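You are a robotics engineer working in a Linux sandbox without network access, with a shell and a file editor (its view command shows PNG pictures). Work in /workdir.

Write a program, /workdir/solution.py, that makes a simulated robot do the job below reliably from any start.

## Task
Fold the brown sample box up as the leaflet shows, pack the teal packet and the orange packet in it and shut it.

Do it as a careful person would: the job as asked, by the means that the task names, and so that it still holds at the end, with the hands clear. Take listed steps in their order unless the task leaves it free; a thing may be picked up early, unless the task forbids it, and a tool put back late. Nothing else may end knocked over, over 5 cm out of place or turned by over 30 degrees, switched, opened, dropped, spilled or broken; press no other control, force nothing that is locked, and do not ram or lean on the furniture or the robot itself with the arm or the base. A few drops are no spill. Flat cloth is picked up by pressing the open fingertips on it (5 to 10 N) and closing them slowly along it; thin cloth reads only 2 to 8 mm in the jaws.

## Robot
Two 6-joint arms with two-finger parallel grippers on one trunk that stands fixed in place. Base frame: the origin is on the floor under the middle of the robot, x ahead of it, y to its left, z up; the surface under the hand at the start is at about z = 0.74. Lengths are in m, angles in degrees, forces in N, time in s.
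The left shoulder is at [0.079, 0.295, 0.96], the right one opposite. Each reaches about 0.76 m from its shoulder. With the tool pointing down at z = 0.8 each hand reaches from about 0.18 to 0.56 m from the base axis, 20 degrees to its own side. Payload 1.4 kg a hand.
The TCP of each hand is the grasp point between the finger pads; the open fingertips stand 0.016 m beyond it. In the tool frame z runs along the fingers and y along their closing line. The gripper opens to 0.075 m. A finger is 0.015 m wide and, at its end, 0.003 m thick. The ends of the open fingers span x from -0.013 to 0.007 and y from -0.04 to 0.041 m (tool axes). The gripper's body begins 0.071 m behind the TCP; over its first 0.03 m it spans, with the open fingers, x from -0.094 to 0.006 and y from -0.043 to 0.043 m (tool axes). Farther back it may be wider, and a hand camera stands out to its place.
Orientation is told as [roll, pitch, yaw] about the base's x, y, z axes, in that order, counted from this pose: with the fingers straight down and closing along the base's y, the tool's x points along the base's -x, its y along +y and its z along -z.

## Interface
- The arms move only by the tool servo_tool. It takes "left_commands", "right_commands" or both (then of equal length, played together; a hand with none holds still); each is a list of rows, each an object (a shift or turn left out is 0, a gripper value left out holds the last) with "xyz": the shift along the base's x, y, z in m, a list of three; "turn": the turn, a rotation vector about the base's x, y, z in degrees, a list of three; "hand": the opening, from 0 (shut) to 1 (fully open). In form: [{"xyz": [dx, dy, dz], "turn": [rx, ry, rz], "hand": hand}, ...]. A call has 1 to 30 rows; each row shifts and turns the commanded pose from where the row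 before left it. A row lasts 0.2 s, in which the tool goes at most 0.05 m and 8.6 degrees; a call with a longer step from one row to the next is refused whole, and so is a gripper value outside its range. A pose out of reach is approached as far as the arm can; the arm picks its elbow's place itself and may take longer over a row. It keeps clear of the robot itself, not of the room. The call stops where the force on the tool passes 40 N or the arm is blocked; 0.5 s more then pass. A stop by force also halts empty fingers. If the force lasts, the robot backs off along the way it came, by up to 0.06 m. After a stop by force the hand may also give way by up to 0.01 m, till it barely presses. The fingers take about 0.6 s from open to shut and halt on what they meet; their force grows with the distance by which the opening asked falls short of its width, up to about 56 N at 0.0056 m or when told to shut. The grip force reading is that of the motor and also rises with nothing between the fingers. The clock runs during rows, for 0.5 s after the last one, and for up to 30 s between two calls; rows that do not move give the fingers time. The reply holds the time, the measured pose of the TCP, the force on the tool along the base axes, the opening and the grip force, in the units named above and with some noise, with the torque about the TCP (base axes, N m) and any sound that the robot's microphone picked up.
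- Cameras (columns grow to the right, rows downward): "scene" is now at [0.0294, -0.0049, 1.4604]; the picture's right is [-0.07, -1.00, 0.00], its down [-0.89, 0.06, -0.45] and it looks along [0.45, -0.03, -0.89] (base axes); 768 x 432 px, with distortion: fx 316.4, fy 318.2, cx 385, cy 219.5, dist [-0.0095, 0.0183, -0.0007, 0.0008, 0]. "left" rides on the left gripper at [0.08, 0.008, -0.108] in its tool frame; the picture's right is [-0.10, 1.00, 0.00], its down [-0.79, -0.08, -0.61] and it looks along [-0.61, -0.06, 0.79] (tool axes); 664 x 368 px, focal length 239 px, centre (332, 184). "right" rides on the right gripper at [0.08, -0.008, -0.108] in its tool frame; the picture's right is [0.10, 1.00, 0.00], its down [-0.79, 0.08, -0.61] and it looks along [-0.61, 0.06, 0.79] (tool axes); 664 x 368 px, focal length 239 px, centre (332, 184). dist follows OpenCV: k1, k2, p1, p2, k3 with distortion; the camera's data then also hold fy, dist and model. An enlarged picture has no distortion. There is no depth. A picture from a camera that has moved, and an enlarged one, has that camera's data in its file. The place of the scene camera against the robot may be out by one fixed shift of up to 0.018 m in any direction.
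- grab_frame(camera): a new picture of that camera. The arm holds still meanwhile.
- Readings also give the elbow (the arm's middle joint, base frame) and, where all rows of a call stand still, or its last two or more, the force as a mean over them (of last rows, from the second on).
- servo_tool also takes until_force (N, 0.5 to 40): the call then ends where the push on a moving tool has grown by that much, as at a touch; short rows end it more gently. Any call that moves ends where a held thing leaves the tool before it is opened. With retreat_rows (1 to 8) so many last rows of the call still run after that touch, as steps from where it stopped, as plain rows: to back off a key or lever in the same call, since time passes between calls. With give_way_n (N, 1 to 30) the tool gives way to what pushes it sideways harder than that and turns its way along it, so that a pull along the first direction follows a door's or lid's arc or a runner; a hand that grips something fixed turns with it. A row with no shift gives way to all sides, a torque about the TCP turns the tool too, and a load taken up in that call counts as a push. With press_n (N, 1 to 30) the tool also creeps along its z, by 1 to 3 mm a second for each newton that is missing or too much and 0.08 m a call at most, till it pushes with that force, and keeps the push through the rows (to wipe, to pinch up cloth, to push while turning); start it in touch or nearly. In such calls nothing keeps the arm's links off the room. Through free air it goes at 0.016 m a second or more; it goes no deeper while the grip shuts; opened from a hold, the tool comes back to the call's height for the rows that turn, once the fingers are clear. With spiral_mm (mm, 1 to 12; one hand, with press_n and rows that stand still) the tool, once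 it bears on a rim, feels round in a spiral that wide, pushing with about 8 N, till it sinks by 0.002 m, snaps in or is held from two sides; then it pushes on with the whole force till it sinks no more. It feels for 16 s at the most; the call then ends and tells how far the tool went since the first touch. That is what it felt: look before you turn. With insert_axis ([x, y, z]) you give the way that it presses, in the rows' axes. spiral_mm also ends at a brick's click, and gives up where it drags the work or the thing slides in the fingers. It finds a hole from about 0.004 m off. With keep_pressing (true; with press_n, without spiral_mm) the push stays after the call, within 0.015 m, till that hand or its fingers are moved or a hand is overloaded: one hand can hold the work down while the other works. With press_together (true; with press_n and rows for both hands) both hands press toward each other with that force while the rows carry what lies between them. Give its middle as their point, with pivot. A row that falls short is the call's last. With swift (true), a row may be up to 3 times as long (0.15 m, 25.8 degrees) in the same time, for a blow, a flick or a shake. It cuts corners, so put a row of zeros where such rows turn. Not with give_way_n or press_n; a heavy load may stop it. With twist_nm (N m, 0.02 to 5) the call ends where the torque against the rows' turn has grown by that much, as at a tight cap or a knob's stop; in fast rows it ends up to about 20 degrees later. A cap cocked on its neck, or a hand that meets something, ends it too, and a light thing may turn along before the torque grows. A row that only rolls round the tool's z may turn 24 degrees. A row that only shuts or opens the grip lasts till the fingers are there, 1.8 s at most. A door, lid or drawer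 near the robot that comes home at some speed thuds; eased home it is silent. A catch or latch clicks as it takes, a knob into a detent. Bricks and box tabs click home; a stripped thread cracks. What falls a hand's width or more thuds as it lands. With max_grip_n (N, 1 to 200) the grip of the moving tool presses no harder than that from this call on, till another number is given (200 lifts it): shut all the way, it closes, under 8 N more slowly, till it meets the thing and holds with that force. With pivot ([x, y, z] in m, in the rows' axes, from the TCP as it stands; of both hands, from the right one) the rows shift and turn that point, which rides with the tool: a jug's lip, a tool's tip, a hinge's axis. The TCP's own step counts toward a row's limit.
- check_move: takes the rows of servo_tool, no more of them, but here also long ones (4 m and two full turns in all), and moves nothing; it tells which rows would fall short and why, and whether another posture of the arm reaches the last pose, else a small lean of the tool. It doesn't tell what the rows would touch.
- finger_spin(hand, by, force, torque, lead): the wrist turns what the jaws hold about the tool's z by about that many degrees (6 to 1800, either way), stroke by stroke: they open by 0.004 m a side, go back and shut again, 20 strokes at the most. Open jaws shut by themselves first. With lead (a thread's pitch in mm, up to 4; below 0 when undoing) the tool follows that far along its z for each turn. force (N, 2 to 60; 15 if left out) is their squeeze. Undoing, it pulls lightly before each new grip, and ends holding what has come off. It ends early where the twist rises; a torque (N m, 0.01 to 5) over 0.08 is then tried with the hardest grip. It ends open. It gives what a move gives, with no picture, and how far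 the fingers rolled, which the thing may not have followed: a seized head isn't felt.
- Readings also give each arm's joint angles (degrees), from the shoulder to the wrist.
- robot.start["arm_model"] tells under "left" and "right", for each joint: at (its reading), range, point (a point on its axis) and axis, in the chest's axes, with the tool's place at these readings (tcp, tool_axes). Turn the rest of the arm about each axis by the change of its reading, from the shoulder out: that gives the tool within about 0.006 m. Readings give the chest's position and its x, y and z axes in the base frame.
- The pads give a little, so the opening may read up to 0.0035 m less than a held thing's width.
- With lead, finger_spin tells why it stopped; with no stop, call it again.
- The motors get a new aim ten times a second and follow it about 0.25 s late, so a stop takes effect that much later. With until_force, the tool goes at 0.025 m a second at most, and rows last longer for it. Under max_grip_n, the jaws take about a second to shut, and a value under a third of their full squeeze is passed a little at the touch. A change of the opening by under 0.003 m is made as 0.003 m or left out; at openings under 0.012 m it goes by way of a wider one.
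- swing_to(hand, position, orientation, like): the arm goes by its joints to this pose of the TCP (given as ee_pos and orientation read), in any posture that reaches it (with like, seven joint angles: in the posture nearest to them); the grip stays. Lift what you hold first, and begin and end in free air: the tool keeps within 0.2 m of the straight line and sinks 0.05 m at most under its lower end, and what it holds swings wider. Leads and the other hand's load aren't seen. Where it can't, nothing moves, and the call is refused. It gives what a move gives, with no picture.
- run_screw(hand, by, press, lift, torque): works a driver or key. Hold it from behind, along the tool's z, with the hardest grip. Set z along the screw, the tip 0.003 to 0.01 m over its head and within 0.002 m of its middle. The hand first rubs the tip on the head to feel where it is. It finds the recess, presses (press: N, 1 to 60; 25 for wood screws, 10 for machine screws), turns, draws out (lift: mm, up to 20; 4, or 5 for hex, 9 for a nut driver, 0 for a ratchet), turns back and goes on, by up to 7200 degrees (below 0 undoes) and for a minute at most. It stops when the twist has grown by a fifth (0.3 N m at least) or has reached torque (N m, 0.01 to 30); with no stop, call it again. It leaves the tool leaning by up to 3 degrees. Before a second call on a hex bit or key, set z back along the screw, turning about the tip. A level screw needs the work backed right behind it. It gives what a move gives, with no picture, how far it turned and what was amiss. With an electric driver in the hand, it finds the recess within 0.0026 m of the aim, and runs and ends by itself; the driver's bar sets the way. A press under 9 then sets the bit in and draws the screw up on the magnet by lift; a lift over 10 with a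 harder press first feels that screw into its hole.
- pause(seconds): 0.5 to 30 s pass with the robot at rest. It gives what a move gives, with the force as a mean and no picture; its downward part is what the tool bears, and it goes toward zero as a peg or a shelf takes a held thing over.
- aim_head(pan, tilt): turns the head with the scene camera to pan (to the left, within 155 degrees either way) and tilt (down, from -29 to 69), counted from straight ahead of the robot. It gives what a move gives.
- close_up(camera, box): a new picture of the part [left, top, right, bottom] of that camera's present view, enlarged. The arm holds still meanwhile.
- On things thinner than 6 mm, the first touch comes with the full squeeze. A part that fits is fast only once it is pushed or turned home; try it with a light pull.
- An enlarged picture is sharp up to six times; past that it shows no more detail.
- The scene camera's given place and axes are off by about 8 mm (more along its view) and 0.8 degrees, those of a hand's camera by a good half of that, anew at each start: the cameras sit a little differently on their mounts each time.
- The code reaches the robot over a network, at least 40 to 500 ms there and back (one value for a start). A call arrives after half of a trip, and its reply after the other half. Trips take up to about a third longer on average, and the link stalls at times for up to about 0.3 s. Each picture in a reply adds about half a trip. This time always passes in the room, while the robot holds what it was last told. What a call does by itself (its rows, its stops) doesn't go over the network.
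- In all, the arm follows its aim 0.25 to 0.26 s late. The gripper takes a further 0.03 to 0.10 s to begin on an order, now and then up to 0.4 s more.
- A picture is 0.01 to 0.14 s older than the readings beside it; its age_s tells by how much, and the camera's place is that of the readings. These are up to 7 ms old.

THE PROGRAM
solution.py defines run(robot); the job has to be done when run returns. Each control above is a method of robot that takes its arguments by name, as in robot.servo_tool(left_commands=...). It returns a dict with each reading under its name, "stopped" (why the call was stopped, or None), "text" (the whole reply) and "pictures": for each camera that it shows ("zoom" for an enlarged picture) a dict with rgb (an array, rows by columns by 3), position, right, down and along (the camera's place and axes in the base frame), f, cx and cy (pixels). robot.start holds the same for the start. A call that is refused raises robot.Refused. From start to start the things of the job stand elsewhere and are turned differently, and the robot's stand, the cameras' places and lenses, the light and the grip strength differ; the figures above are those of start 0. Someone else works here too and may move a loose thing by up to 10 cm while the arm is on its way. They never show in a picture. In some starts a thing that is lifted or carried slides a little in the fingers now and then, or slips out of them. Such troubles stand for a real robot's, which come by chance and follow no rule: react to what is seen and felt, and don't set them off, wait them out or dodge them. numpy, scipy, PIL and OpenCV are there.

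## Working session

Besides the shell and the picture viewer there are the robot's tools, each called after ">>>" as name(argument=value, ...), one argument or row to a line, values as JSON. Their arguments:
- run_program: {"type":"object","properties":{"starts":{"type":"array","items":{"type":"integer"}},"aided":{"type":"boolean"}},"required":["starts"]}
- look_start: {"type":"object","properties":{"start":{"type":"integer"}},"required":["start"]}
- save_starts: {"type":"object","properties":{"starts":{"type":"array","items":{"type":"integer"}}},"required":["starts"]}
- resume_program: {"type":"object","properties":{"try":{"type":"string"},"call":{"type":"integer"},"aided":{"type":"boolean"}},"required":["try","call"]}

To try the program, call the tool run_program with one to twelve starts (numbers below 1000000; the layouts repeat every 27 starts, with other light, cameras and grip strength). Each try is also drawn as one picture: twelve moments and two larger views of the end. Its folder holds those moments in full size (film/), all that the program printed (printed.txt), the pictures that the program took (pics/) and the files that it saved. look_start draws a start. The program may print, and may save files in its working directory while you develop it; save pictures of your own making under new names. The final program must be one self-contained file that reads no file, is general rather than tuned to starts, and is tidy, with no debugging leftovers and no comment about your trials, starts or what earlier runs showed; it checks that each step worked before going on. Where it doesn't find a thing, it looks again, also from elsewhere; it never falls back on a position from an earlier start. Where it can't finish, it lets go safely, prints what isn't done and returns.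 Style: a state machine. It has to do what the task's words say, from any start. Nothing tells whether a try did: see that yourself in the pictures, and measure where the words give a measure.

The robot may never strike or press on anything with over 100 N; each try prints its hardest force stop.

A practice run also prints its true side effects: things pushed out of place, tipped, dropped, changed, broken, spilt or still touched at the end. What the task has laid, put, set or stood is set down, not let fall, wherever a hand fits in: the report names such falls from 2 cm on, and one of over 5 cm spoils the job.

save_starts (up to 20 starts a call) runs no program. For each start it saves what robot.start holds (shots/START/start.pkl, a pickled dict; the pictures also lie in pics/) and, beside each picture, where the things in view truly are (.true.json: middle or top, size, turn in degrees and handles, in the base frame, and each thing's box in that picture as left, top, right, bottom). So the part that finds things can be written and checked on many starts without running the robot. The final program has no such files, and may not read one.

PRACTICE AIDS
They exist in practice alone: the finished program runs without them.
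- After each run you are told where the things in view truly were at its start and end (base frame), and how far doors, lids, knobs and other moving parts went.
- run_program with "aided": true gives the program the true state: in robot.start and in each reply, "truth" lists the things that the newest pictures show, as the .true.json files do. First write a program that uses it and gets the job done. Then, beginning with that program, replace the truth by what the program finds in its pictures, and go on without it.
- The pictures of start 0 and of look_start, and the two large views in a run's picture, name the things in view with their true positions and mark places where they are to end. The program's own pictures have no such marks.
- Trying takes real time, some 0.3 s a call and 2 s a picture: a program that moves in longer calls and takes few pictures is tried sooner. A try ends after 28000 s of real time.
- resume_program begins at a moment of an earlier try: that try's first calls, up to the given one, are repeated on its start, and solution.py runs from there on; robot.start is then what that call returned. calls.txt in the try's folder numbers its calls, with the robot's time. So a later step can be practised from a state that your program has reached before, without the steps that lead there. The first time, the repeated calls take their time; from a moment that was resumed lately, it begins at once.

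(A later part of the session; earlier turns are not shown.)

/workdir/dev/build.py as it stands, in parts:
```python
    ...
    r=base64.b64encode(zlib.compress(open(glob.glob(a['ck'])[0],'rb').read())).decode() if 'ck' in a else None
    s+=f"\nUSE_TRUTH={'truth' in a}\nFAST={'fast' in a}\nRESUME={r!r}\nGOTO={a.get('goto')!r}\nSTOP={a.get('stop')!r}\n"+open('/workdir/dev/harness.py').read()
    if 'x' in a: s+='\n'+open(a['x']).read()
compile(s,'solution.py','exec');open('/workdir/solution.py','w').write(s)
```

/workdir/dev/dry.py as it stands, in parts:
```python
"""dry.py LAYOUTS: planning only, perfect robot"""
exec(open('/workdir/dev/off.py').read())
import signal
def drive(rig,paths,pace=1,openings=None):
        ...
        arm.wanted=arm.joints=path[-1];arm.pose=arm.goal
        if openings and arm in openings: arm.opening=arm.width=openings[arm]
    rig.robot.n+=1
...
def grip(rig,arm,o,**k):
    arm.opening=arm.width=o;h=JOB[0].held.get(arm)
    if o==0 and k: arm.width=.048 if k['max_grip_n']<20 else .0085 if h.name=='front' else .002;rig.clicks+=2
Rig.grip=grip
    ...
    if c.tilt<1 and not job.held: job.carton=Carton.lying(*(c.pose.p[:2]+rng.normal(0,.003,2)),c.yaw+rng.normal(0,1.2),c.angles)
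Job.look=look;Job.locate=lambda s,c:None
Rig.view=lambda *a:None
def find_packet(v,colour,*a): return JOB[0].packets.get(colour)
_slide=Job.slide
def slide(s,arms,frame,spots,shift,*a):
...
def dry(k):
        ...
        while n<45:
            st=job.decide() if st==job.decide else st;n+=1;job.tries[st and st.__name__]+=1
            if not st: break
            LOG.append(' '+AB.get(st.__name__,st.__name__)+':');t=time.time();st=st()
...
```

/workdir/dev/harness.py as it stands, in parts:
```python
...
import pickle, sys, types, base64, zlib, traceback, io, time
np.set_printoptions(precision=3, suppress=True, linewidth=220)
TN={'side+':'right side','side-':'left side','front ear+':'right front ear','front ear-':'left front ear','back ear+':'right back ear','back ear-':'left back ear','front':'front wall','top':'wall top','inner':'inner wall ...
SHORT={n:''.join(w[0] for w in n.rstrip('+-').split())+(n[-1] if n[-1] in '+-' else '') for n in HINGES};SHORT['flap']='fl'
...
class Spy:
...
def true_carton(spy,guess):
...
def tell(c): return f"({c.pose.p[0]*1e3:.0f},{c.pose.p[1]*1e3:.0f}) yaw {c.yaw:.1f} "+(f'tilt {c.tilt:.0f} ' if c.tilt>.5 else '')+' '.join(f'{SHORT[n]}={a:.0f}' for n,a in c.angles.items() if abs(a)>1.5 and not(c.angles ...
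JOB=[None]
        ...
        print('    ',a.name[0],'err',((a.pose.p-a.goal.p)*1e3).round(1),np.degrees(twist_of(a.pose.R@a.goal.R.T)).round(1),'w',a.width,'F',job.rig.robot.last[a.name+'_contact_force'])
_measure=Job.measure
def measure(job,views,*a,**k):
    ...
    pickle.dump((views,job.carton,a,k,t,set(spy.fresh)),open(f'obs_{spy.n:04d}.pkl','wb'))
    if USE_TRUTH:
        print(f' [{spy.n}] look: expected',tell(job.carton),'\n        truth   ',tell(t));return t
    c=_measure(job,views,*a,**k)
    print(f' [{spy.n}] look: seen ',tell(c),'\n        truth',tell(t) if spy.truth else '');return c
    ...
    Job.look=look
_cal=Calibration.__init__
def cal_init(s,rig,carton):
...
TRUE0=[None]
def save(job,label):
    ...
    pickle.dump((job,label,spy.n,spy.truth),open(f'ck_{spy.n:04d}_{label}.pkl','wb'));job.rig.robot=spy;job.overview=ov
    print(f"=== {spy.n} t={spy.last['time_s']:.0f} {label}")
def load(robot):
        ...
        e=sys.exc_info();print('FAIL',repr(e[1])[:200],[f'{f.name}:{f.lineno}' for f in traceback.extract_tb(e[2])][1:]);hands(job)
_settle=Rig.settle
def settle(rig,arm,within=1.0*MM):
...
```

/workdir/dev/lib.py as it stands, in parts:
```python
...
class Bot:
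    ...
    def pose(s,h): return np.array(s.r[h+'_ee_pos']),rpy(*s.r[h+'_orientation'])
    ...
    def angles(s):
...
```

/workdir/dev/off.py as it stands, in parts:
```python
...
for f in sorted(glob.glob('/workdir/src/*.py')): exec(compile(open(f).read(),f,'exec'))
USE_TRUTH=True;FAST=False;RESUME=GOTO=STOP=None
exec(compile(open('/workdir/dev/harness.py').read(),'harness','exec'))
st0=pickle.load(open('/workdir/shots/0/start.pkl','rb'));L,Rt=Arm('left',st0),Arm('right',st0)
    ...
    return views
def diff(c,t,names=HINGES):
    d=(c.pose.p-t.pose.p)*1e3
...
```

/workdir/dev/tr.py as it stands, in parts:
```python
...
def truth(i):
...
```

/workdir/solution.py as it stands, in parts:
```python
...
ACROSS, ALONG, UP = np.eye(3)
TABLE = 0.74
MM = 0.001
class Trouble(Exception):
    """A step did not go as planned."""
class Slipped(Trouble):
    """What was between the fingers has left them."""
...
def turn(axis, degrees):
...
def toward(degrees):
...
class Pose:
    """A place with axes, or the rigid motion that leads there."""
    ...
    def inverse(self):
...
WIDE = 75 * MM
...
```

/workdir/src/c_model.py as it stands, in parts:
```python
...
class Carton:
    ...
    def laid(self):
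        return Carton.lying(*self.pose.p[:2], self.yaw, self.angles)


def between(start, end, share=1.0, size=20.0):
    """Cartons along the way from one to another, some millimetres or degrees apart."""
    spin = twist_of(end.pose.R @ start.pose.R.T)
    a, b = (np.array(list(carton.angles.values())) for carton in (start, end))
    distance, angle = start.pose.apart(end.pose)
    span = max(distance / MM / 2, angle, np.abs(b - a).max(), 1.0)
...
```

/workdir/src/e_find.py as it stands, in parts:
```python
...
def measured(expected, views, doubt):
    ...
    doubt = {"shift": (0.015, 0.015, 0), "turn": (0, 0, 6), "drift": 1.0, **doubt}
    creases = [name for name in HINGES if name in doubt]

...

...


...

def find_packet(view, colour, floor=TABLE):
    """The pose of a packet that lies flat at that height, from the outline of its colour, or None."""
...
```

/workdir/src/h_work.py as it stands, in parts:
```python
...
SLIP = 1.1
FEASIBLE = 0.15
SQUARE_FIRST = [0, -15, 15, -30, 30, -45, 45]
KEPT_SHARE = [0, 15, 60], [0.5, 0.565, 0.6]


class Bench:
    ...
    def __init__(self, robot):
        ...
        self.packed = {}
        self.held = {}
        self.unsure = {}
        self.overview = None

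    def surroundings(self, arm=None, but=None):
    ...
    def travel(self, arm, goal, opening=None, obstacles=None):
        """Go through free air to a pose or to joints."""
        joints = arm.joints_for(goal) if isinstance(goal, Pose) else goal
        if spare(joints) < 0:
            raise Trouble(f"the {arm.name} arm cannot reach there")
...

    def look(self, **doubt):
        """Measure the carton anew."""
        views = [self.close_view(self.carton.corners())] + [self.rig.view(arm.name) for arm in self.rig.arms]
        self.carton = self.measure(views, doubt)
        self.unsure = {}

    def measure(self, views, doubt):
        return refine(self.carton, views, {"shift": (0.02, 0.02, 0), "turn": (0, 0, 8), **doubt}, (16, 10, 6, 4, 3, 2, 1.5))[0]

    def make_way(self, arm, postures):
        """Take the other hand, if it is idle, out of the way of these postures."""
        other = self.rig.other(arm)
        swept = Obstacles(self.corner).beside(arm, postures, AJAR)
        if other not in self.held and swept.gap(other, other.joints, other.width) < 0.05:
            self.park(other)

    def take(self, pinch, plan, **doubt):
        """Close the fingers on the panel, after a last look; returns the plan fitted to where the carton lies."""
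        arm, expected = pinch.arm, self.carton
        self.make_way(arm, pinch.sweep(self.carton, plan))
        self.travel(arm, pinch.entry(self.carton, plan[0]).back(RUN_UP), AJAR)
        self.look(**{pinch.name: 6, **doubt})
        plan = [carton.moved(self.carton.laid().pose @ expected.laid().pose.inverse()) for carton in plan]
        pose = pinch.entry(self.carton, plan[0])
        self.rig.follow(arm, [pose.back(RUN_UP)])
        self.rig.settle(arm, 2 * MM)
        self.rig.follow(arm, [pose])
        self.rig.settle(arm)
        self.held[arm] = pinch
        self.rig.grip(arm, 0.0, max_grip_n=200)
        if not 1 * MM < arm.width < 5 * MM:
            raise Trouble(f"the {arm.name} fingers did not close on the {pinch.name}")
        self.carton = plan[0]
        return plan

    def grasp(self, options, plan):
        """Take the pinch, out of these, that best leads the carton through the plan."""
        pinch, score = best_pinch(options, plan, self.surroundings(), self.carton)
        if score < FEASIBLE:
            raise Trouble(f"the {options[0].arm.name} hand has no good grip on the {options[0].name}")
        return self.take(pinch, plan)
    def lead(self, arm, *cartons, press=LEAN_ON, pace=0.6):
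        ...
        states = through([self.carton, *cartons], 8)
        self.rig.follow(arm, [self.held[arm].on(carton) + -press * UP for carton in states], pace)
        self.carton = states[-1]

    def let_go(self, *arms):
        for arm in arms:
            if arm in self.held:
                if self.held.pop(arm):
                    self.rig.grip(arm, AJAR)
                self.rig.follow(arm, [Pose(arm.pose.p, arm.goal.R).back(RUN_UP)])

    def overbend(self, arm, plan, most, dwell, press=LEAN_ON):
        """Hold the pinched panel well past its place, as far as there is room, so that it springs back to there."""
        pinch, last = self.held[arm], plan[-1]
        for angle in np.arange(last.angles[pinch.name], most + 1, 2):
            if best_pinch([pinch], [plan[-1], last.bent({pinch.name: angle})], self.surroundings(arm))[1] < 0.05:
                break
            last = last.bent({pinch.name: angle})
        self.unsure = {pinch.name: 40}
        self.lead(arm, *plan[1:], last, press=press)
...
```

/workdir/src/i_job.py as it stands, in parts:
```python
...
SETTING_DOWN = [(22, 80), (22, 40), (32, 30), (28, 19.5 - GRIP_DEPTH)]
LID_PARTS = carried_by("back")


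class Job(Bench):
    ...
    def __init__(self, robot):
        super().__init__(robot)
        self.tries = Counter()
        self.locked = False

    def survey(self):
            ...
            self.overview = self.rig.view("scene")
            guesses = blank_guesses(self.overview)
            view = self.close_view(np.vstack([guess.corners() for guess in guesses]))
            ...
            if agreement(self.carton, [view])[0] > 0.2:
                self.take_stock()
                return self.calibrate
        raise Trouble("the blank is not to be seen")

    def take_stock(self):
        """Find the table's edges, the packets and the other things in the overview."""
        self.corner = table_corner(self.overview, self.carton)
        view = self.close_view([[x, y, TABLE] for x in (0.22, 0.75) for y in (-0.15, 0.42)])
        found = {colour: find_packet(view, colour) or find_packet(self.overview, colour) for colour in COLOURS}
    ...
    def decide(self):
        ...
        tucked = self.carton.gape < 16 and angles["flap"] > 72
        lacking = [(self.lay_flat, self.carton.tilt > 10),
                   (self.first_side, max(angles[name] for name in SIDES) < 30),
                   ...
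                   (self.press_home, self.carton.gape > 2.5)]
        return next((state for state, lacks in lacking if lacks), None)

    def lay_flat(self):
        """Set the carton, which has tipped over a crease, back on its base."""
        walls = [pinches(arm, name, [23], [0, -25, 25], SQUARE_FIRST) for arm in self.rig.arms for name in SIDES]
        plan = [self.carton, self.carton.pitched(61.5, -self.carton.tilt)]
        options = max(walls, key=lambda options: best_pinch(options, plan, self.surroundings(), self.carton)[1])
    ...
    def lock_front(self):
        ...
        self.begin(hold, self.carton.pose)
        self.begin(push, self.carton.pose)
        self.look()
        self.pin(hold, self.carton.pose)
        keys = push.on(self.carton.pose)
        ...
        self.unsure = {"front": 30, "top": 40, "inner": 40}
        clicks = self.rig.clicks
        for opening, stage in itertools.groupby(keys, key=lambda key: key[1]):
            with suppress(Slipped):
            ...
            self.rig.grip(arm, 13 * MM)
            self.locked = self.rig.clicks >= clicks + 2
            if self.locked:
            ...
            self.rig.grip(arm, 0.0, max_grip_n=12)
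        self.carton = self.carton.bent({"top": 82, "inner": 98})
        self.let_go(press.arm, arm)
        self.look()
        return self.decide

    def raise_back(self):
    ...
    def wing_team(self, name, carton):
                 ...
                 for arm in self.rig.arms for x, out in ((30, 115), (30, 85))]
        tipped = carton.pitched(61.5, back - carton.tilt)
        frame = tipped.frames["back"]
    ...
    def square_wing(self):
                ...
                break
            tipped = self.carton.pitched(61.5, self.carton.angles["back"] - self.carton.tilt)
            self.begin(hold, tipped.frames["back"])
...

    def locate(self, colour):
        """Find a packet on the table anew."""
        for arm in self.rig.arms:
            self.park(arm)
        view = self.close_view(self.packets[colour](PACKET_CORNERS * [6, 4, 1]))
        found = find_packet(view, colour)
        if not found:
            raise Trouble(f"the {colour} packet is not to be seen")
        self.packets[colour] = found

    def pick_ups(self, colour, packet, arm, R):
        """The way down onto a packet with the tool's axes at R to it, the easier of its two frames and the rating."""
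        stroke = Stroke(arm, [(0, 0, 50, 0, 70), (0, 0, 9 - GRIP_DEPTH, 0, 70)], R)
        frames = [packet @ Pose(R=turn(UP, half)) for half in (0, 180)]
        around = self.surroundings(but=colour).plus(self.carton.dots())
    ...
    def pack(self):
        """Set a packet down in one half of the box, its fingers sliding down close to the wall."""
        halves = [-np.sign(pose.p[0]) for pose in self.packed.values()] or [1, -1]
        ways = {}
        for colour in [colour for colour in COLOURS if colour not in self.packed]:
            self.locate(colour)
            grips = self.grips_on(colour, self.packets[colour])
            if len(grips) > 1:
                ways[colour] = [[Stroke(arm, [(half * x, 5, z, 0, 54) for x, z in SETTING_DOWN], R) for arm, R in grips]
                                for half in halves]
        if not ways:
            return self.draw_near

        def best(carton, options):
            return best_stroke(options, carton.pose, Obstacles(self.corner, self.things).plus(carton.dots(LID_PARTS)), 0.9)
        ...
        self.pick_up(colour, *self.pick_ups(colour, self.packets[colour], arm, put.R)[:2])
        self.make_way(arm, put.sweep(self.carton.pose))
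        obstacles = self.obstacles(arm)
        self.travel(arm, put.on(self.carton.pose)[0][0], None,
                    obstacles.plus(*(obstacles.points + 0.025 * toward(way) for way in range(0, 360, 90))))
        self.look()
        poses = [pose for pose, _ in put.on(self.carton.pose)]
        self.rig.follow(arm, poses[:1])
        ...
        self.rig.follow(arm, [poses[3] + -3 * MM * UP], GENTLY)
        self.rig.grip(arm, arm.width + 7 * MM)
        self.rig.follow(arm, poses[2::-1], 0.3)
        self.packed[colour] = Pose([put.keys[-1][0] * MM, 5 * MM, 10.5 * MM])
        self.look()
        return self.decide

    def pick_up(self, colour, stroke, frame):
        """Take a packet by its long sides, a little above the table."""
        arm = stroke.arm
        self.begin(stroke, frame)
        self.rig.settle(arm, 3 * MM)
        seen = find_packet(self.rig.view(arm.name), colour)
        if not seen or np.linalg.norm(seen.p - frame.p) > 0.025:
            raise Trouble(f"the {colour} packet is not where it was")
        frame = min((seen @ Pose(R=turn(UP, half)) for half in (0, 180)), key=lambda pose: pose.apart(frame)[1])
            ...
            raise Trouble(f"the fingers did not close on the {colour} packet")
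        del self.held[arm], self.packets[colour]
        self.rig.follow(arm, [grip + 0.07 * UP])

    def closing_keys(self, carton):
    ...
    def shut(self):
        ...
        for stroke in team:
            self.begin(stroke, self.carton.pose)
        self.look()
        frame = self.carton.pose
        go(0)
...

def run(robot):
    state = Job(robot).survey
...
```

```bash
cd /workdir; cat /tmp/dry1.txt; python3 - <<'EOF'
p='src/c_model.py';s=open(p).read()
s=s.replace('''        return Carton.lying(*self.pose.p[:2], self.yaw, self.angles)
''','''        return Carton.lying(*self.pose.p[:2], self.yaw, self.angles)

    def resting(self, tipped):
        """On the table with its back crease where it is: on its base, or tipped onto its back wall."""
        flat = self.laid()
        flat = flat.moved(Pose((self.at(0, 61.5) - flat.at(0, 61.5)) * [1, 1, 0]))
        return flat.pitched(61.5, self.angles["back"]) if tipped else flat
''')
open(p,'w').write(s)

p='src/e_find.py';s=open(p).read()
s=s.replace('''def find_packet(view''','''def boxed_at(view, colour, carton):
    """The middle, on the carton's base, of what shows of a packet between its walls, or None."""
    pixels = np.argwhere(packet_mask(view, colour))[:, ::-1]
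    top = view.onto(pixels, TABLE + 2 * HALF + PACKET[2])
    local = carton.pose.inverse()(top)
    inside = (np.abs(local[:, :2]) < [68 * MM, 58 * MM]).all(1)
    sight = view.position - top[inside]
    area = (view.project(top[inside])[1] ** 3 / sight[:, 2]).sum() / view.f.prod()
    return local[inside].mean(0) if area > 0.4 * PACKET[0] * PACKET[1] else None


def find_packet(view''')
open(p,'w').write(s)

p='src/h_work.py';s=open(p).read()
s=s.replace('''        self.held = {}
        self.unsure = {}
''','''        self.held = {}
        self.load = None
        self.unsure = {}
''')
s=s.replace('''        joints = arm.joints_for(goal) if isinstance(goal, Pose) else goal
        if spare''','''        arm.drifted(np.zeros(6))
        joints = arm.joints_for(goal) if isinstance(goal, Pose) else goal
        if spare''')
a=s.index('    def look(self');b=s.index('    def make_way')
s=s[:a]+'''    def look(self, **doubt):
        """Measure the carton anew, and with it how far the hands are off and where nearby packets lie."""
        views = [self.close_view(self.carton.corners())] + [self.rig.view(arm.name) for arm in self.rig.arms]
        fit = self.measure(views, doubt)
        if fit.match < RECOGNISED:
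            raise Trouble("the carton does not look as it should")
        self.carton, self.unsure = fit.carton, {}
        for arm, drift in zip(self.rig.arms, fit.drifts[1:]):
            arm.drifted(drift)
        self.packets = {colour: find_packet(views[0], colour) or pose for colour, pose in self.packets.items()}

    def measure(self, views, doubt):
        """The best fit of the carton, which may have tipped onto its back wall or off it unless it is held."""
        free = [name for name in HINGES if not self.locked or name in LID_PARTS]
        doubt = {**dict.fromkeys(free, 1.0), **doubt}
        if any(self.held.values()) and self.carton.tilt > 5:
            return measured(self.carton, views, {"shift": 0.012, "turn": 5, **doubt})
        if self.held or self.carton.angles["back"] < 20:
            return measured(self.carton, views, doubt)
        return max((measured(self.carton.resting(tipped), views, doubt) for tipped in (False, True)),
                   key=lambda fit: fit.evidence)

    def confirm(self, **doubt):
        """A last look from close by; returns the small motion by which the carton lies off where it was thought."""
        expected = self.carton
        self.look(**doubt)
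        distance, angle = self.carton.pose.apart(expected.pose)
        if distance > 0.025 or angle > 12:
            raise Trouble("the carton has moved")
        return self.carton.laid().pose @ expected.laid().pose.inverse()

    def search(self, near):
        """Views in which to seek a thing that was last known there: from the head, then from the hands."""
        for arm in self.rig.arms:
            self.park(arm)
        yield self.close_view([near + 0.17 * toward(way) for way in range(0, 360, 90)])
        yield self.close_view(TABLE_TOP)
        for spot in [near, self.carton.at(0, 0), *(self.carton.at(*170 * toward(way)) for way in range(0, 360, 60))]:
            for arm in self.rig.arms:
                for joints in self.lookouts(arm, spot, self.obstacles(arm), 0.03, 1, far=0.35):
                    self.travel(arm, joints)
                    yield self.rig.view(arm.name)
                    self.park(arm)

'''+s[b:]
s=s.replace('''        arm, expected = pinch.arm, self.carton
''','''        arm = pinch.arm
''')
s=s.replace('''        self.look(**{pinch.name: 6, **doubt})
        plan = [carton.moved(self.carton.laid().pose @ expected.laid().pose.inverse()) for carton in plan]
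''','''        motion = self.confirm(**{pinch.name: 3})
        plan = [carton.moved(motion) for carton in plan]
''').replace("def take(self, pinch, plan, **doubt):","def take(self, pinch, plan):")
s=s.replace('''        self.rig.follow(arm, [self.held[arm].on(carton) + -press * UP for carton in states], pace)
        self.carton = states[-1]
''','''        poses = [self.held[arm].on(carton) + -press * UP for carton in states]
        try:
            self.rig.follow(arm, poses, pace)
        except Trouble:
            self.carton = states[np.argmin([np.dot(pose.apart(arm.pose), [500, 1]) for pose in poses])]
            raise
        self.carton = states[-1]
''')
s=s.replace('''                if self.held.pop(arm):
                    self.rig.grip(arm, AJAR)
                self.rig.follow(arm, [Pose(arm.pose.p, arm.goal.R).back(RUN_UP)])
''','''                if self.held.pop(arm):
                    self.rig.grip(arm, opening)
                self.withdraw(arm, -arm.goal.R[:, 2] * RUN_UP)

    def withdraw(self, arm, shift):
        """Move the tool that way from where it is, bending aside where the arm does not reach."""
        here = Pose(arm.pose.p, arm.goal.R)
        ends = [Pose(here.p + shift + aside * 0.4 * np.linalg.norm(shift) * way, turn(way, aside * angle) @ here.R)
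                for aside in (0, 0.5, 1) for angle in (0, 15) for way in BALL if way @ shift > -MM]
        end, _ = easiest(ends, lambda pose, _: spare(arm.joints_for(pose)), 1.0)
        self.rig.follow(arm, [end or here])
''').replace("def let_go(self, *arms):","def let_go(self, *arms, opening=AJAR):")
s=s.replace('''        self.load = None
''','''        self.load = None
        self.locked = False
''')
s=s.replace('''FEASIBLE = 0.15
''','''FEASIBLE = 0.15
RECOGNISED = 0.27
TABLE_TOP = [[x, y, TABLE] for x in (0.22, 0.75) for y in (-0.15, 0.42)]
LID_PARTS = carried_by("back")
''')
open(p,'w').write(s)

p='src/e_find.py';s=open(p).read()
s=s.replace("creases = [name for name in HINGES if name in doubt]","creases = [name for name in HINGES if doubt.get(name, 0) > 4]")
open(p,'w').write(s)

p='src/i_job.py';s=open(p).read()
s=s.replace('LID_PARTS = carried_by("back")\n','MOST_TRIES = {"decide": 200, "recover": 30}\n')
s=s.replace('''        self.tries = Counter()
        self.locked = False
''','''        self.tries = Counter()
        self.calibrated = False
''')
a=s.index('            guesses = blank_guesses');b=s.index('    def take_stock')
s=s[:a]+'''            fit = self.spot(Carton.lying(0.4, 0.0, 0.0), {})
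            if fit.match > 0.2:
                self.carton = fit.carton
                self.take_stock()
                return self.calibrate
        raise Trouble("the blank is not to be seen")

    def spot(self, carton, doubt):
        """The best fit of a carton folded like this one, anywhere in the overview."""
        guesses = brown_guesses(carton, self.overview)
        view = self.close_view(np.vstack([guess.corners() for guess in guesses]))
        return max((measured(guess, [view], doubt) for guess in guesses), key=lambda fit: fit.evidence)

'''+s[b:]
s=s.replace("view = self.close_view([[x, y, TABLE] for x in (0.22, 0.75) for y in (-0.15, 0.42)])","view = self.close_view(TABLE_TOP)")
s=s.replace('''        self.take_stock()
        return self.decide

    def decide(self):
        """Go on with the first step of the leaflet that the carton still lacks."""
''','''        self.take_stock()
        self.calibrated = True
        return self.decide

    def lacking(self):
        """The states whose work is still to be done, in the leaflet's order."""
''')
s=s.replace("        lacking = [(self.lay_flat","        work = [(self.lay_flat")
a=s.index("        work = [(self.lay_flat");b=s.index("    def lay_flat")
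body=s[a:b].replace("\n                   (","\n                (").replace('''        return next((state for state, lacks in lacking if lacks), None)
''','''        return [state for state, lacks in work if lacks]

    def decide(self):
        return [*self.lacking(), self.finish][0]
''')
s=s[:a]+body+s[b:]
s=s.replace("plan = [self.carton, self.carton.pitched(61.5, -self.carton.tilt)]","plan = [self.carton, self.carton.resting(False)]")
s=s.replace("tipped = carton.pitched(61.5, back - carton.tilt)","tipped = carton.resting(True)")
s=s.replace('''tipped = self.carton.pitched(61.5, self.carton.angles["back"] - self.carton.tilt)''',"tipped = self.carton.resting(True)")
# locate
a=s.index("    def locate(");b=s.index("    def pick_ups")
s=s[:a]+'''    def locate(self, colour):
        """Find a packet anew, in the box or on the table."""
        for view in self.search(self.packets.get(colour, self.carton.pose).p):
            boxed, lying = boxed_at(view, colour, self.carton), find_packet(view, colour)
            if boxed is not None:
                self.packets.pop(colour, None)
                self.packed[colour] = boxed
                return
            if lying:
                self.packets[colour] = lying
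                return
        raise Trouble(f"the {colour} packet is not to be seen")

'''+s[b:]
s=s.replace('''        halves = [-np.sign(pose.p[0]) for pose in self.packed.values()] or [1, -1]
        ways = {}
        for colour in [colour for colour in COLOURS if colour not in self.packed]:
            self.locate(colour)
            grips = self.grips_on(colour, self.packets[colour])
''','''        for colour in [colour for colour in COLOURS if colour not in self.packed]:
            self.locate(colour)
        halves = [-np.sign(place[0]) for place in self.packed.values()] or [1, -1]
        ways = {}
        for colour, packet in self.packets.items():
            grips = self.grips_on(colour, packet)
''')
s=s.replace('''            return self.draw_near

        def best(carton, options)''','''            return self.draw_near if self.packets else self.decide

        def best(carton, options)''')
s=s.replace('''        self.make_way(arm, put.sweep(self.carton.pose))
        obstacles = self.obstacles(arm)
        self.travel(arm, put.on(self.carton.pose)[0][0], None,
                    obstacles.plus(*(obstacles.points + 0.025 * toward(way) for way in range(0, 360, 90))))
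        self.look()
''','''        self.make_way(arm, put.sweep(self.carton.pose))
        self.bring(arm, put.on(self.carton.pose)[0][0])
        self.confirm()
''')
s=s.replace('''        self.rig.grip(arm, arm.width + 7 * MM)
        self.rig.follow(arm, poses[2::-1], 0.3)
        self.packed[colour] = Pose([put.keys[-1][0] * MM, 5 * MM, 10.5 * MM])
        self.look()
        return self.decide
''','''        self.rig.grip(arm, arm.width + 7 * MM)
        self.load = None
        self.rig.follow(arm, poses[2::-1], 0.3)
        self.look()
        self.locate(colour)
        return self.decide

    def bring(self, arm, pose):
        """Travel with a packet in the fingers."""
        obstacles = self.obstacles(arm)
        self.travel(arm, pose, None, obstacles.plus(*(obstacles.points + 0.025 * toward(way) for way in range(0, 360, 90))))
        if abs(arm.width - PACKET[0]) > 5 * MM:
            raise Slipped("the packet has left the fingers")
''')
s=s.replace('''        del self.held[arm], self.packets[colour]
''','''        del self.held[arm], self.packets[colour]
        self.load = arm, arm.pose
''')
# confirm in the close steps
s=s.replace('''        self.begin(push, self.carton.pose)
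        self.look()
        self.pin(hold''','''        self.begin(push, self.carton.pose)
        self.confirm()
        self.pin(hold''')
s=s.replace('''            self.begin(stroke, self.carton.pose)
        self.look()
        frame = self.carton.pose''','''            self.begin(stroke, self.carton.pose)
        self.confirm()
        frame = self.carton.pose''')
s=s.replace('''        self.begin(stroke, self.carton.pose)
        self.look()
        self.rig.follow(stroke.arm''','''        self.begin(stroke, self.carton.pose)
        self.confirm()
        self.rig.follow(stroke.arm''')
s=s.replace('''        clicks = self.rig.clicks
''','').replace("self.locked = self.rig.clicks >= clicks + 2","self.locked = self.rig.clicks >= 2")
s=s.replace('''        self.carton = self.carton.bent({"top": 82, "inner": 98})
        self.let_go(press.arm, arm)
        self.look()
        return self.decide
''','''        if not self.locked:
            raise Trouble("the tabs did not click home")
        self.carton = self.carton.bent({"front": 90, "top": 82, "inner": 98, **dict.fromkeys(SIDES + EARS, 90)})
        self.let_go(press.arm, arm)
        self.look()
        return self.decide
''')
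a=s.index("def run(robot)")
s=s[:a].rstrip()+'''

    def finish(self):
        """With the hands clear, see that the box stays shut."""
        for arm in self.rig.arms:
            self.stand_by(arm)
        self.rig.wait(3)
        self.look(back=3, lid=6)
        for arm in self.rig.arms:
            self.park(arm)
        return self.decide if self.lacking() else None

    def free_hands(self):
        """Set down what is held, let go and take the hands away."""
        if self.load and abs(self.load[0].width - PACKET[0]) < 5 * MM:
            arm, place = self.load
            self.withdraw(arm, max(0.0, place.p[2] + 0.08 - arm.pose.p[2]) * UP)
            self.bring(arm, place + 0.07 * UP)
            self.rig.follow(arm, [place + -3 * MM * UP], 0.2)
            self.held[arm] = True
        self.load = None
        for arm, pinch in self.held.items():
            if isinstance(pinch, Pinch) and arm.width > MM and self.carton.tilt > 2:
                with suppress(Trouble):
                    self.lead(arm, self.carton.resting(False), press=0)
        for arm in sorted(self.held, key=lambda arm: bool(self.held[arm])):
            self.let_go(arm, opening=WIDE if arm.width > 6 * MM else AJAR)
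            self.withdraw(arm, 0.05 * UP)
        for arm in sorted(self.rig.arms, key=lambda arm: -arm.pose.p[2]):
            self.park(arm)

    def recover(self):
        """After trouble: free the hands and see afresh how the carton lies."""
        if not self.calibrated:
            return self.survey
        self.free_hands()
        doubt = {name: max(3, self.unsure.get(name, 0)) for name in HINGES if not self.locked or name in LID_PARTS}
        self.overview = self.rig.view("scene")
        fits = [self.spot(self.carton.resting(tipped), doubt) for tipped in {False, self.carton.angles["back"] > 20}]
        self.carton = max(fits, key=lambda fit: fit.evidence).carton
        for arm in self.rig.arms:
            self.stand_by(arm)
        self.look(**doubt)
        return self.decide

    def give_up(self):
        with suppress(Trouble):
            self.free_hands()
        undone = [state.__name__.replace("_", " ") for state in self.lacking()] if self.calibrated else ["anything"]
        print("Not done:", ", ".join(undone or ["the last check"]))

    def step(self, state):
        """Run one state, unless it has been tried too often, and return the next."""
        name = state.__name__
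        self.tries[name] += 1
        if self.tries[name] > MOST_TRIES.get(name, 12):
            return self.give_up()
        try:
            return state()
        except Trouble as trouble:
            print(f"{name}: {trouble}")
            return self.recover


def run(robot):
    job = Job(robot)
    state = job.survey
    while state:
        state = job.step(state)
'''
open(p,'w').write(s)
EOF
python3 dev/build.py final && python3 -m pyflakes solution.py
```

```text
0 [ 0.21 -0.18]  s1: s1:R s2:RL sq:L sq:>(38,-6,-90)RR ear:>(38,-6,-105)RR ear:>(42,-6,-105)RR ear:>(42,-6,-120)RR ear:>(42,-6,-165)RR fr:>(42,-6,-150)RR lock:>(46,-6,-150)R FAIL the right arm cannot reach that far ['lock_front', 'let_go', 'follow', 'path_through'] (459,-56) yaw -154.4 be+=86 be-=86 | 44s carries 7
3 [ 0.26 -0.28]  s1: s1:R s2:RL sq:R sq:>(42,-16,-90)RR ear:>(42,-16,-120)RR ear:R ear:>(42,-16,-135)RR ear:>(42,-16,-165)RR fr:R lock:>(42,-16,165)R bk:>(42,-16,-150)RR w:R w:>(46,-16,-30)RR W:>(42,-16,-75)R>(42,-16,-75)R[36s] lay_flat:R fl:>(42,-16,-45)RL lid:>(38,-8,-30)RL pack:>(38,-12,-15)R pack:>(38,-12,-150)R shut: press_home: | 102s carries 13
Traceback (most recent call last):
  File "/workdir/dev/dry.py", line 49, in <module>
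    for k in sys.argv[1:]: dry(int(k))
                           ~~~^^^^^^^^
  File "/workdir/dev/dry.py", line 42, in dry
    LOG.append(' '+AB.get(st.__name__,st.__name__)+':');t=time.time();st=st()
                                                                         ~~^^
  File "/workdir/src/i_job.py", line 113, in first_side
    plan, score = best(self.carton)
                  ~~~~^^^^^^^^^^^^^
  File "/workdir/src/i_job.py", line 111, in best
    return easiest(plans, lambda plan, _: best_pinch(options, plan, self.surroundings(), carton, 0.9)[1], 0.9)
  File "/workdir/src/g_plan.py", line 107, in easiest
    score = rate(option, top)
  File "/workdir/src/i_job.py", line 111, in <lambda>
    return easiest(plans, lambda plan, _: best_pinch(options, plan, self.surroundings(), carton, 0.9)[1], 0.9)
                                          ~~~~~~~~~~^^^^^^^^^^^^^^^^^^^^^^^^^^^^^^^^^^^^^^^^^^^^^^^^^
  File "/workdir/src/g_plan.py", line 135, in best_pinch
    return easiest(options, rate, enough)
  File "/workdir/src/g_plan.py", line 107, in easiest
    score = rate(option, top)
  File "/workdir/src/g_plan.py", line 124, in rate
    score = min(2.0, 0.5 + spare(pinch.arm.joints_for(pinch.on(released).back(RUN_UP))) / 8)
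                                 ~~~~~~~~~~~~~~~~~~~~^^^^^^^^^^^^^^^^^^^^^^^^^^^^^^^^^
  File "/workdir/src/b_arm.py", line 143, in joints_for
    return None if joints is None else joints - self.errors - self.drift
                                                              ^^^^^^^^^^
AttributeError: 'Arm' object has no attribute 'drift'. Did you mean: 'drifted'?
Traceback (most recent call last):
  File "/workdir/dev/dry.py", line 49, in <module>
    for k in sys.argv[1:]: dry(int(k))
                           ~~~^^^^^^^^
  File "/workdir/dev/dry.py", line 42, in dry
    LOG.append(' '+AB.get(st.__name__,st.__name__)+':');t=time.time();st=st()
                                                                         ~~^^
  File "/workdir/src/i_job.py", line 113, in first_side
    plan, score = best(self.carton)
                  ~~~~^^^^^^^^^^^^^
  File "/workdir/src/i_job.py", line 111, in best
    return easiest(plans, lambda plan, _: best_pinch(options, plan, self.surroundings(), carton, 0.9)[1], 0.9)
  File "/workdir/src/g_plan.py", line 107, in easiest
    score = rate(option, top)
  File "/workdir/src/i_job.py", line 111, in <lambda>
    return easiest(plans, lambda plan, _: best_pinch(options, plan, self.surroundings(), carton, 0.9)[1], 0.9)
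                                          ~~~~~~~~~~^^^^^^^^^^^^^^^^^^^^^^^^^^^^^^^^^^^^^^^^^^^^^^^^^
  File "/workdir/src/g_plan.py", line 135, in best_pinch
    return easiest(options, rate, enough)
  File "/workdir/src/g_plan.py", line 107, in easiest
    score = rate(option, top)
  File "/workdir/src/g_plan.py", line 124, in rate
    score = min(2.0, 0.5 + spare(pinch.arm.joints_for(pinch.on(released).back(RUN_UP))) / 8)
                                 ~~~~~~~~~~~~~~~~~~~~^^^^^^^^^^^^^^^^^^^^^^^^^^^^^^^^^
  File "/workdir/src/b_arm.py", line 143, in joints_for
    return None if joints is None else joints - self.errors - self.drift
                                                              ^^^^^^^^^^
AttributeError: 'Arm' object has no attribute 'drift'. Did you mean: 'drifted'?
Traceback (most recent call last):
  File "/workdir/dev/dry.py", line 49, in <module>
    for k in sys.argv[1:]: dry(int(k))
                           ~~~^^^^^^^^
  File "/workdir/dev/dry.py", line 42, in dry
    LOG.append(' '+AB.get(st.__name__,st.__name__)+':');t=time.time();st=st()
                                                                         ~~^^
  File "/workdir/src/i_job.py", line 113, in first_side
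    plan, score = best(self.carton)
                  ~~~~^^^^^^^^^^^^^
  File "/workdir/src/i_job.py", line 111, in best
    return easiest(plans, lambda plan, _: best_pinch(options, plan, self.surroundings(), carton, 0.9)[1], 0.9)
  File "/workdir/src/g_plan.py", line 107, in easiest
    score = rate(option, top)
  File "/workdir/src/i_job.py", line 111, in <lambda>
    return easiest(plans, lambda plan, _: best_pinch(options, plan, self.surroundings(), carton, 0.9)[1], 0.9)
                                          ~~~~~~~~~~^^^^^^^^^^^^^^^^^^^^^^^^^^^^^^^^^^^^^^^^^^^^^^^^^
  File "/workdir/src/g_plan.py", line 135, in best_pinch
    return easiest(options, rate, enough)
  File "/workdir/src/g_plan.py", line 107, in easiest
    score = rate(option, top)
  File "/workdir/src/g_plan.py", line 124, in rate
    score = min(2.0, 0.5 + spare(pinch.arm.joints_for(pinch.on(released).back(RUN_UP))) / 8)
                                 ~~~~~~~~~~~~~~~~~~~~^^^^^^^^^^^^^^^^^^^^^^^^^^^^^^^^^
  File "/workdir/src/b_arm.py", line 143, in joints_for
    return None if joints is None else joints - self.errors - self.drift
                                                              ^^^^^^^^^^
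AttributeError: 'Arm' object has no attribute 'drift'. Did you mean: 'drifted'?
Traceback (most recent call last):
  File "/workdir/dev/dry.py", line 49, in <module>
    for k in sys.argv[1:]: dry(int(k))
                           ~~~^^^^^^^^
  File "/workdir/dev/dry.py", line 42, in dry
    LOG.append(' '+AB.get(st.__name__,st.__name__)+':');t=time.time();st=st()
                                                                         ~~^^
  File "/workdir/src/i_job.py", line 113, in first_side
    plan, score = best(self.carton)
                  ~~~~^^^^^^^^^^^^^
  File "/workdir/src/i_job.py", line 111, in best
    return easiest(plans, lambda plan, _: best_pinch(options, plan, self.surroundings(), carton, 0.9)[1], 0.9)
  File "/workdir/src/g_plan.py", line 107, in easiest
    score = rate(option, top)
  File "/workdir/src/i_job.py", line 111, in <lambda>
    return easiest(plans, lambda plan, _: best_pinch(options, plan, self.surroundings(), carton, 0.9)[1], 0.9)
                                          ~~~~~~~~~~^^^^^^^^^^^^^^^^^^^^^^^^^^^^^^^^^^^^^^^^^^^^^^^^^
  File "/workdir/src/g_plan.py", line 135, in best_pinch
    return easiest(options, rate, enough)
  File "/workdir/src/g_plan.py", line 107, in easiest
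    score = rate(option, top)
  File "/workdir/src/g_plan.py", line 124, in rate
    score = min(2.0, 0.5 + spare(pinch.arm.joints_for(pinch.on(released).back(RUN_UP))) / 8)
                                 ~~~~~~~~~~~~~~~~~~~~^^^^^^^^^^^^^^^^^^^^^^^^^^^^^^^^^
  File "/workdir/src/b_arm.py", line 143, in joints_for
    return None if joints is None else joints - self.errors - self.drift
                                                              ^^^^^^^^^^
AttributeError: 'Arm' object has no attribute 'drift'. Did you mean: 'drifted'?
Traceback (most recent call last):
  File "/workdir/dev/dry.py", line 49, in <module>
    for k in sys.argv[1:]: dry(int(k))
                           ~~~^^^^^^^^
  File "/workdir/dev/dry.py", line 42, in dry
    LOG.append(' '+AB.get(st.__name__,st.__name__)+':');t=time.time();st=st()
                                                                         ~~^^
  File "/workdir/src/i_job.py", line 113, in first_side
    plan, score = best(self.carton)
                  ~~~~^^^^^^^^^^^^^
  File "/workdir/src/i_job.py", line 111, in best
    return easiest(plans, lambda plan, _: best_pinch(options, plan, self.surroundings(), carton, 0.9)[1], 0.9)
  File "/workdir/src/g_plan.py", line 107, in easiest
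    score = rate(option, top)
  File "/workdir/src/i_job.py", line 111, in <lambda>
    return easiest(plans, lambda plan, _: best_pinch(options, plan, self.surroundings(), carton, 0.9)[1], 0.9)
                                          ~~~~~~~~~~^^^^^^^^^^^^^^^^^^^^^^^^^^^^^^^^^^^^^^^^^^^^^^^^^
  File "/workdir/src/g_plan.py", line 135, in best_pinch
    return easiest(options, rate, enough)
  File "/workdir/src/g_plan.py", line 107, in easiest
    score = rate(option, top)
  File "/workdir/src/g_plan.py", line 124, in rate
    score = min(2.0, 0.5 + spare(pinch.arm.joints_for(pinch.on(released).back(RUN_UP))) / 8)
                                 ~~~~~~~~~~~~~~~~~~~~^^^^^^^^^^^^^^^^^^^^^^^^^^^^^^^^^
  File "/workdir/src/b_arm.py", line 143, in joints_for
    return None if joints is None else joints - self.errors - self.drift
                                                              ^^^^^^^^^^
AttributeError: 'Arm' object has no attribute 'drift'. Did you mean: 'drifted'?
Traceback (most recent call last):
  File "/workdir/dev/dry.py", line 49, in <module>
    for k in sys.argv[1:]: dry(int(k))
                           ~~~^^^^^^^^
  File "/workdir/dev/dry.py", line 42, in dry
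    LOG.append(' '+AB.get(st.__name__,st.__name__)+':');t=time.time();st=st()
                                                                         ~~^^
  File "/workdir/src/i_job.py", line 113, in first_side
    plan, score = best(self.carton)
                  ~~~~^^^^^^^^^^^^^
  File "/workdir/src/i_job.py", line 111, in best
    return easiest(plans, lambda plan, _: best_pinch(options, plan, self.surroundings(), carton, 0.9)[1], 0.9)
  File "/workdir/src/g_plan.py", line 107, in easiest
    score = rate(option, top)
  File "/workdir/src/i_job.py", line 111, in <lambda>
    return easiest(plans, lambda plan, _: best_pinch(options, plan, self.surroundings(), carton, 0.9)[1], 0.9)
                                          ~~~~~~~~~~^^^^^^^^^^^^^^^^^^^^^^^^^^^^^^^^^^^^^^^^^^^^^^^^^
  File "/workdir/src/g_plan.py", line 135, in best_pinch
    return easiest(options, rate, enough)
  File "/workdir/src/g_plan.py", line 107, in easiest
    score = rate(option, top)
  File "/workdir/src/g_plan.py", line 124, in rate
    score = min(2.0, 0.5 + spare(pinch.arm.joints_for(pinch.on(released).back(RUN_UP))) / 8)
                                 ~~~~~~~~~~~~~~~~~~~~^^^^^^^^^^^^^^^^^^^^^^^^^^^^^^^^^
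  File "/workdir/src/b_arm.py", line 143, in joints_for
    return None if joints is None else joints - self.errors - self.drift
                                                              ^^^^^^^^^^
AttributeError: 'Arm' object has no attribute 'drift'. Did you mean: 'drifted'?
Traceback (most recent call last):
  File "/workdir/dev/dry.py", line 49, in <module>
    for k in sys.argv[1:]: dry(int(k))
                           ~~~^^^^^^^^
  File "/workdir/dev/dry.py", line 42, in dry
    LOG.append(' '+AB.get(st.__name__,st.__name__)+':');t=time.time();st=st()
                                                                         ~~^^
  File "/workdir/src/i_job.py", line 113, in first_side
    plan, score = best(self.carton)
                  ~~~~^^^^^^^^^^^^^
  File "/workdir/src/i_job.py", line 111, in best
    return easiest(plans, lambda plan, _: best_pinch(options, plan, self.surroundings(), carton, 0.9)[1], 0.9)
  File "/workdir/src/g_plan.py", line 107, in easiest
    score = rate(option, top)
  File "/workdir/src/i_job.py", line 111, in <lambda>
    return easiest(plans, lambda plan, _: best_pinch(options, plan, self.surroundings(), carton, 0.9)[1], 0.9)
                                          ~~~~~~~~~~^^^^^^^^^^^^^^^^^^^^^^^^^^^^^^^^^^^^^^^^^^^^^^^^^
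  File "/workdir/src/g_plan.py", line 135, in best_pinch
    return easiest(options, rate, enough)
  File "/workdir/src/g_plan.py", line 107, in easiest
    score = rate(option, top)
  File "/workdir/src/g_plan.py", line 124, in rate
    score = min(2.0, 0.5 + spare(pinch.arm.joints_for(pinch.on(released).back(RUN_UP))) / 8)
                                 ~~~~~~~~~~~~~~~~~~~~^^^^^^^^^^^^^^^^^^^^^^^^^^^^^^^^^
  File "/workdir/src/b_arm.py", line 143, in joints_for
    return None if joints is None else joints - self.errors - self.drift
                                                              ^^^^^^^^^^
AttributeError: 'Arm' object has no attribute 'drift'. Did you mean: 'drifted'?
python3.13: No module named pyflakes
```

```bash
cd /workdir; df -h . | tail -1; du -sh runs; python3 - <<'EOF'
p='dev/harness.py';s=open(p).read()
s=s.replace("np.set_printoptions(","""Arm.drift=np.zeros(6)
_print=print;LOGF=[None]
def print(*a,loud=False,**k):
    if LOGF[0]: _print(*a,file=LOGF[0],flush=True)
    if loud or not LOGF[0]: _print(*a,**k)
np.set_printoptions(""",1)
a=s.index("_measure=Job.measure");b=s.index("_cal=Calibration.__init__")
s=s[:a]+'''def diff(c,t,names=()):
    d=(c.pose.p-t.pose.p)*1e3
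    return f'{d[0]:.1f} {d[1]:.1f} {wrap(c.yaw-t.yaw):.1f}'+(f' TILT {c.tilt:.0f}/{t.tilt:.0f}' if abs(c.tilt-t.tilt)>2 else '')+''.join(f' {SHORT[n]}={c.angles[n]:.0f}/{t.angles[n]:.0f}' for n in HINGES if n in names or abs(c.angles[n]-t.angles[n])>3.5)
_measure=Job.measure
def measure(job,views,doubt):
    spy=job.rig.robot;t=true_carton(spy,job.carton);e=job.carton
    pickle.dump((views,e,(doubt,),{'locked':job.locked,'held':[bool(h) for h in job.held.values()]},t,set(spy.fresh)),open(f'obs_{spy.n:04d}.pkl','wb'))
    fit=_measure(job,views,doubt);d=fit.carton.pose.apart(e.pose)
    tips=' '.join(v.arm.name[0]+str(((v.arm.chain(v.joints+v.arm.errors+q)[3].p-v.arm.chain(v.joints+v.arm.errors)[3].p)*1e3).round().astype(int)).replace(' ',',') for v,q in zip(views[1:],fit.drifts[1:]) if np.abs(q).max()>.05)
    if spy.truth: print(f' [{spy.n}] look m={fit.match:.2f}/{fit.count:.0f} moved {d[0]*1e3:.0f},{d[1]:.0f} err',diff(fit.carton,t,[n for n in doubt if doubt[n]>3]),tips)
    else: print(f' [{spy.n}] look m={fit.match:.2f}/{fit.count:.0f} moved {d[0]*1e3:.0f},{d[1]:.0f}',tell(fit.carton),tips)
    return fit
Job.measure=measure
'''+s[b:]
s=s.replace('''    if USE_TRUTH:
        T=rig.robot.truth['brown sample box'];carton=TRUE0[0];s.DOUBT=np.r_[s.DOUBT[:30],.0005,.0005,.2]
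''','')
s=s.replace('''    print(f"=== {spy.n} t={spy.last['time_s']:.0f} {label}")''','''    print(f"=== {spy.n} t={spy.last['time_s']:.0f} real={time.time()-T0:.0f} {label}",T())''')
a=s.index("def run(robot):");b=s.index("_settle=Rig.settle")
s=s[:a]+'''T0=time.time()
def run(robot):
    LOGF[0]=open('log.txt','w')
    if RESUME: job,label=load(robot);state=getattr(job,GOTO or label)
    else: job=Job(Spy(robot));state=job.survey
    JOB[0]=job;trail=[];troubles=0
    try:
        while state:
            name=state.__name__
            def spied():
                try: return state()
                except Trouble as e:
                    print(f'TROUBLE [{job.rig.robot.n}] {name}:',str(e)[:150],[f.name for f in traceback.extract_tb(sys.exc_info()[2])][2:],loud=True);hands(job);raise
            spied.__name__=name
            state=job.step(spied)
            if name!='decide': trail.append(name)
            if state!=job.decide: save(job,state.__name__ if state else 'end')
            troubles+=state==job.recover
            if state and state.__name__==STOP or troubles>MAXT: break
    except Exception:
        e=sys.exc_info();print('CRASH',repr(e[1])[:200],[f'{f.name}:{f.lineno}' for f in traceback.extract_tb(e[2])][1:],loud=True);hands(job)
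    print('END',job.rig.robot.n,f'real={time.time()-T0:.0f}',' '.join(f'{k}x{n}' if n>1 else k for k,n in[(k,len(list(g))) for k,g in itertools.groupby(trail)]),'|',tell(job.carton),'gape',round(job.carton.gape,1),loud=True)
'''+s[b:]
open(p,'w').write(s)
p='dev/build.py';s=open(p).read()
s=s.replace('''USE_TRUTH={'truth' in a}\\nFAST={'fast' in a}\\n''','''MAXT={a.get('maxt',3)}\\n''')
open(p,'w').write(s)
p='dev/off.py';s=open(p).read()
s=s.replace("USE_TRUTH=True;FAST=False;","MAXT=3;")
s=s[:s.index("def diff(")]
open(p,'w').write(s)
p='dev/dry.py';s=open(p).read()
s=s.replace("Job.look=look;Job.locate=lambda s,c:None","""Job.look=look
def locate(s,c):
    if c not in s.packets: s.packed[c]=np.array([(-1)**len(s.packed)*.028,0,0])
Job.locate=locate""")
s=s.replace("st=job.decide() if st==job.decide else st;n+=1;job.tries[st and st.__name__]+=1\n            if not st: break","st=job.decide() if st==job.decide else st;n+=1;job.tries[st and st.__name__]+=1\n            if st==job.finish: break")
s=s.replace("arm.width=.048 if k['max_grip_n']<20 else .0085 if h.name=='front' else .002;rig.clicks+=2","arm.width=.0085 if h and h.name=='front' else .048 if k['max_grip_n']<20 else .002;rig.clicks+=2*bool(h and h.name=='front')")
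open(p,'w').write(s)
EOF
python3 dev/build.py maxt=3; OMP_NUM_THREADS=1 timeout 500 python3 dev/dry.py 0 2>&1 | tail -8
```

```text
/dev/vda        252G  2.8G   79G   4% /
1.3G	runs
0 [ 0.21 -0.18]  s1: s1:R s2:RL sq:L sq:>(38,-6,-90)RR ear:>(38,-6,-105)RR ear:>(42,-6,-105)RR ear:>(42,-6,-120)RR ear:>(42,-6,-165)RR fr:>(42,-6,-150)RR lock:>(46,-6,-150)R bk:>(38,-2,-135)RR w:R w:>(38,-2,-75)RL W: lay_flat:R fl:>(38,-2,-45)RL lid:>(38,-2,-30)RL pack: FAIL the packet has left the fingers ['pack', 'bring'] (378,-20) yaw -33.3 b=38 l=38 fl=52 w+=93 w-=93 | 79s carries 11
```

```bash
cd /workdir; sed -i 's/if openings and arm in openings: arm.opening/if openings and arm in openings and openings[arm]!=arm.opening: arm.opening/' dev/dry.py; python3 dev/build.py maxt=3
```

```text
(no output)
```

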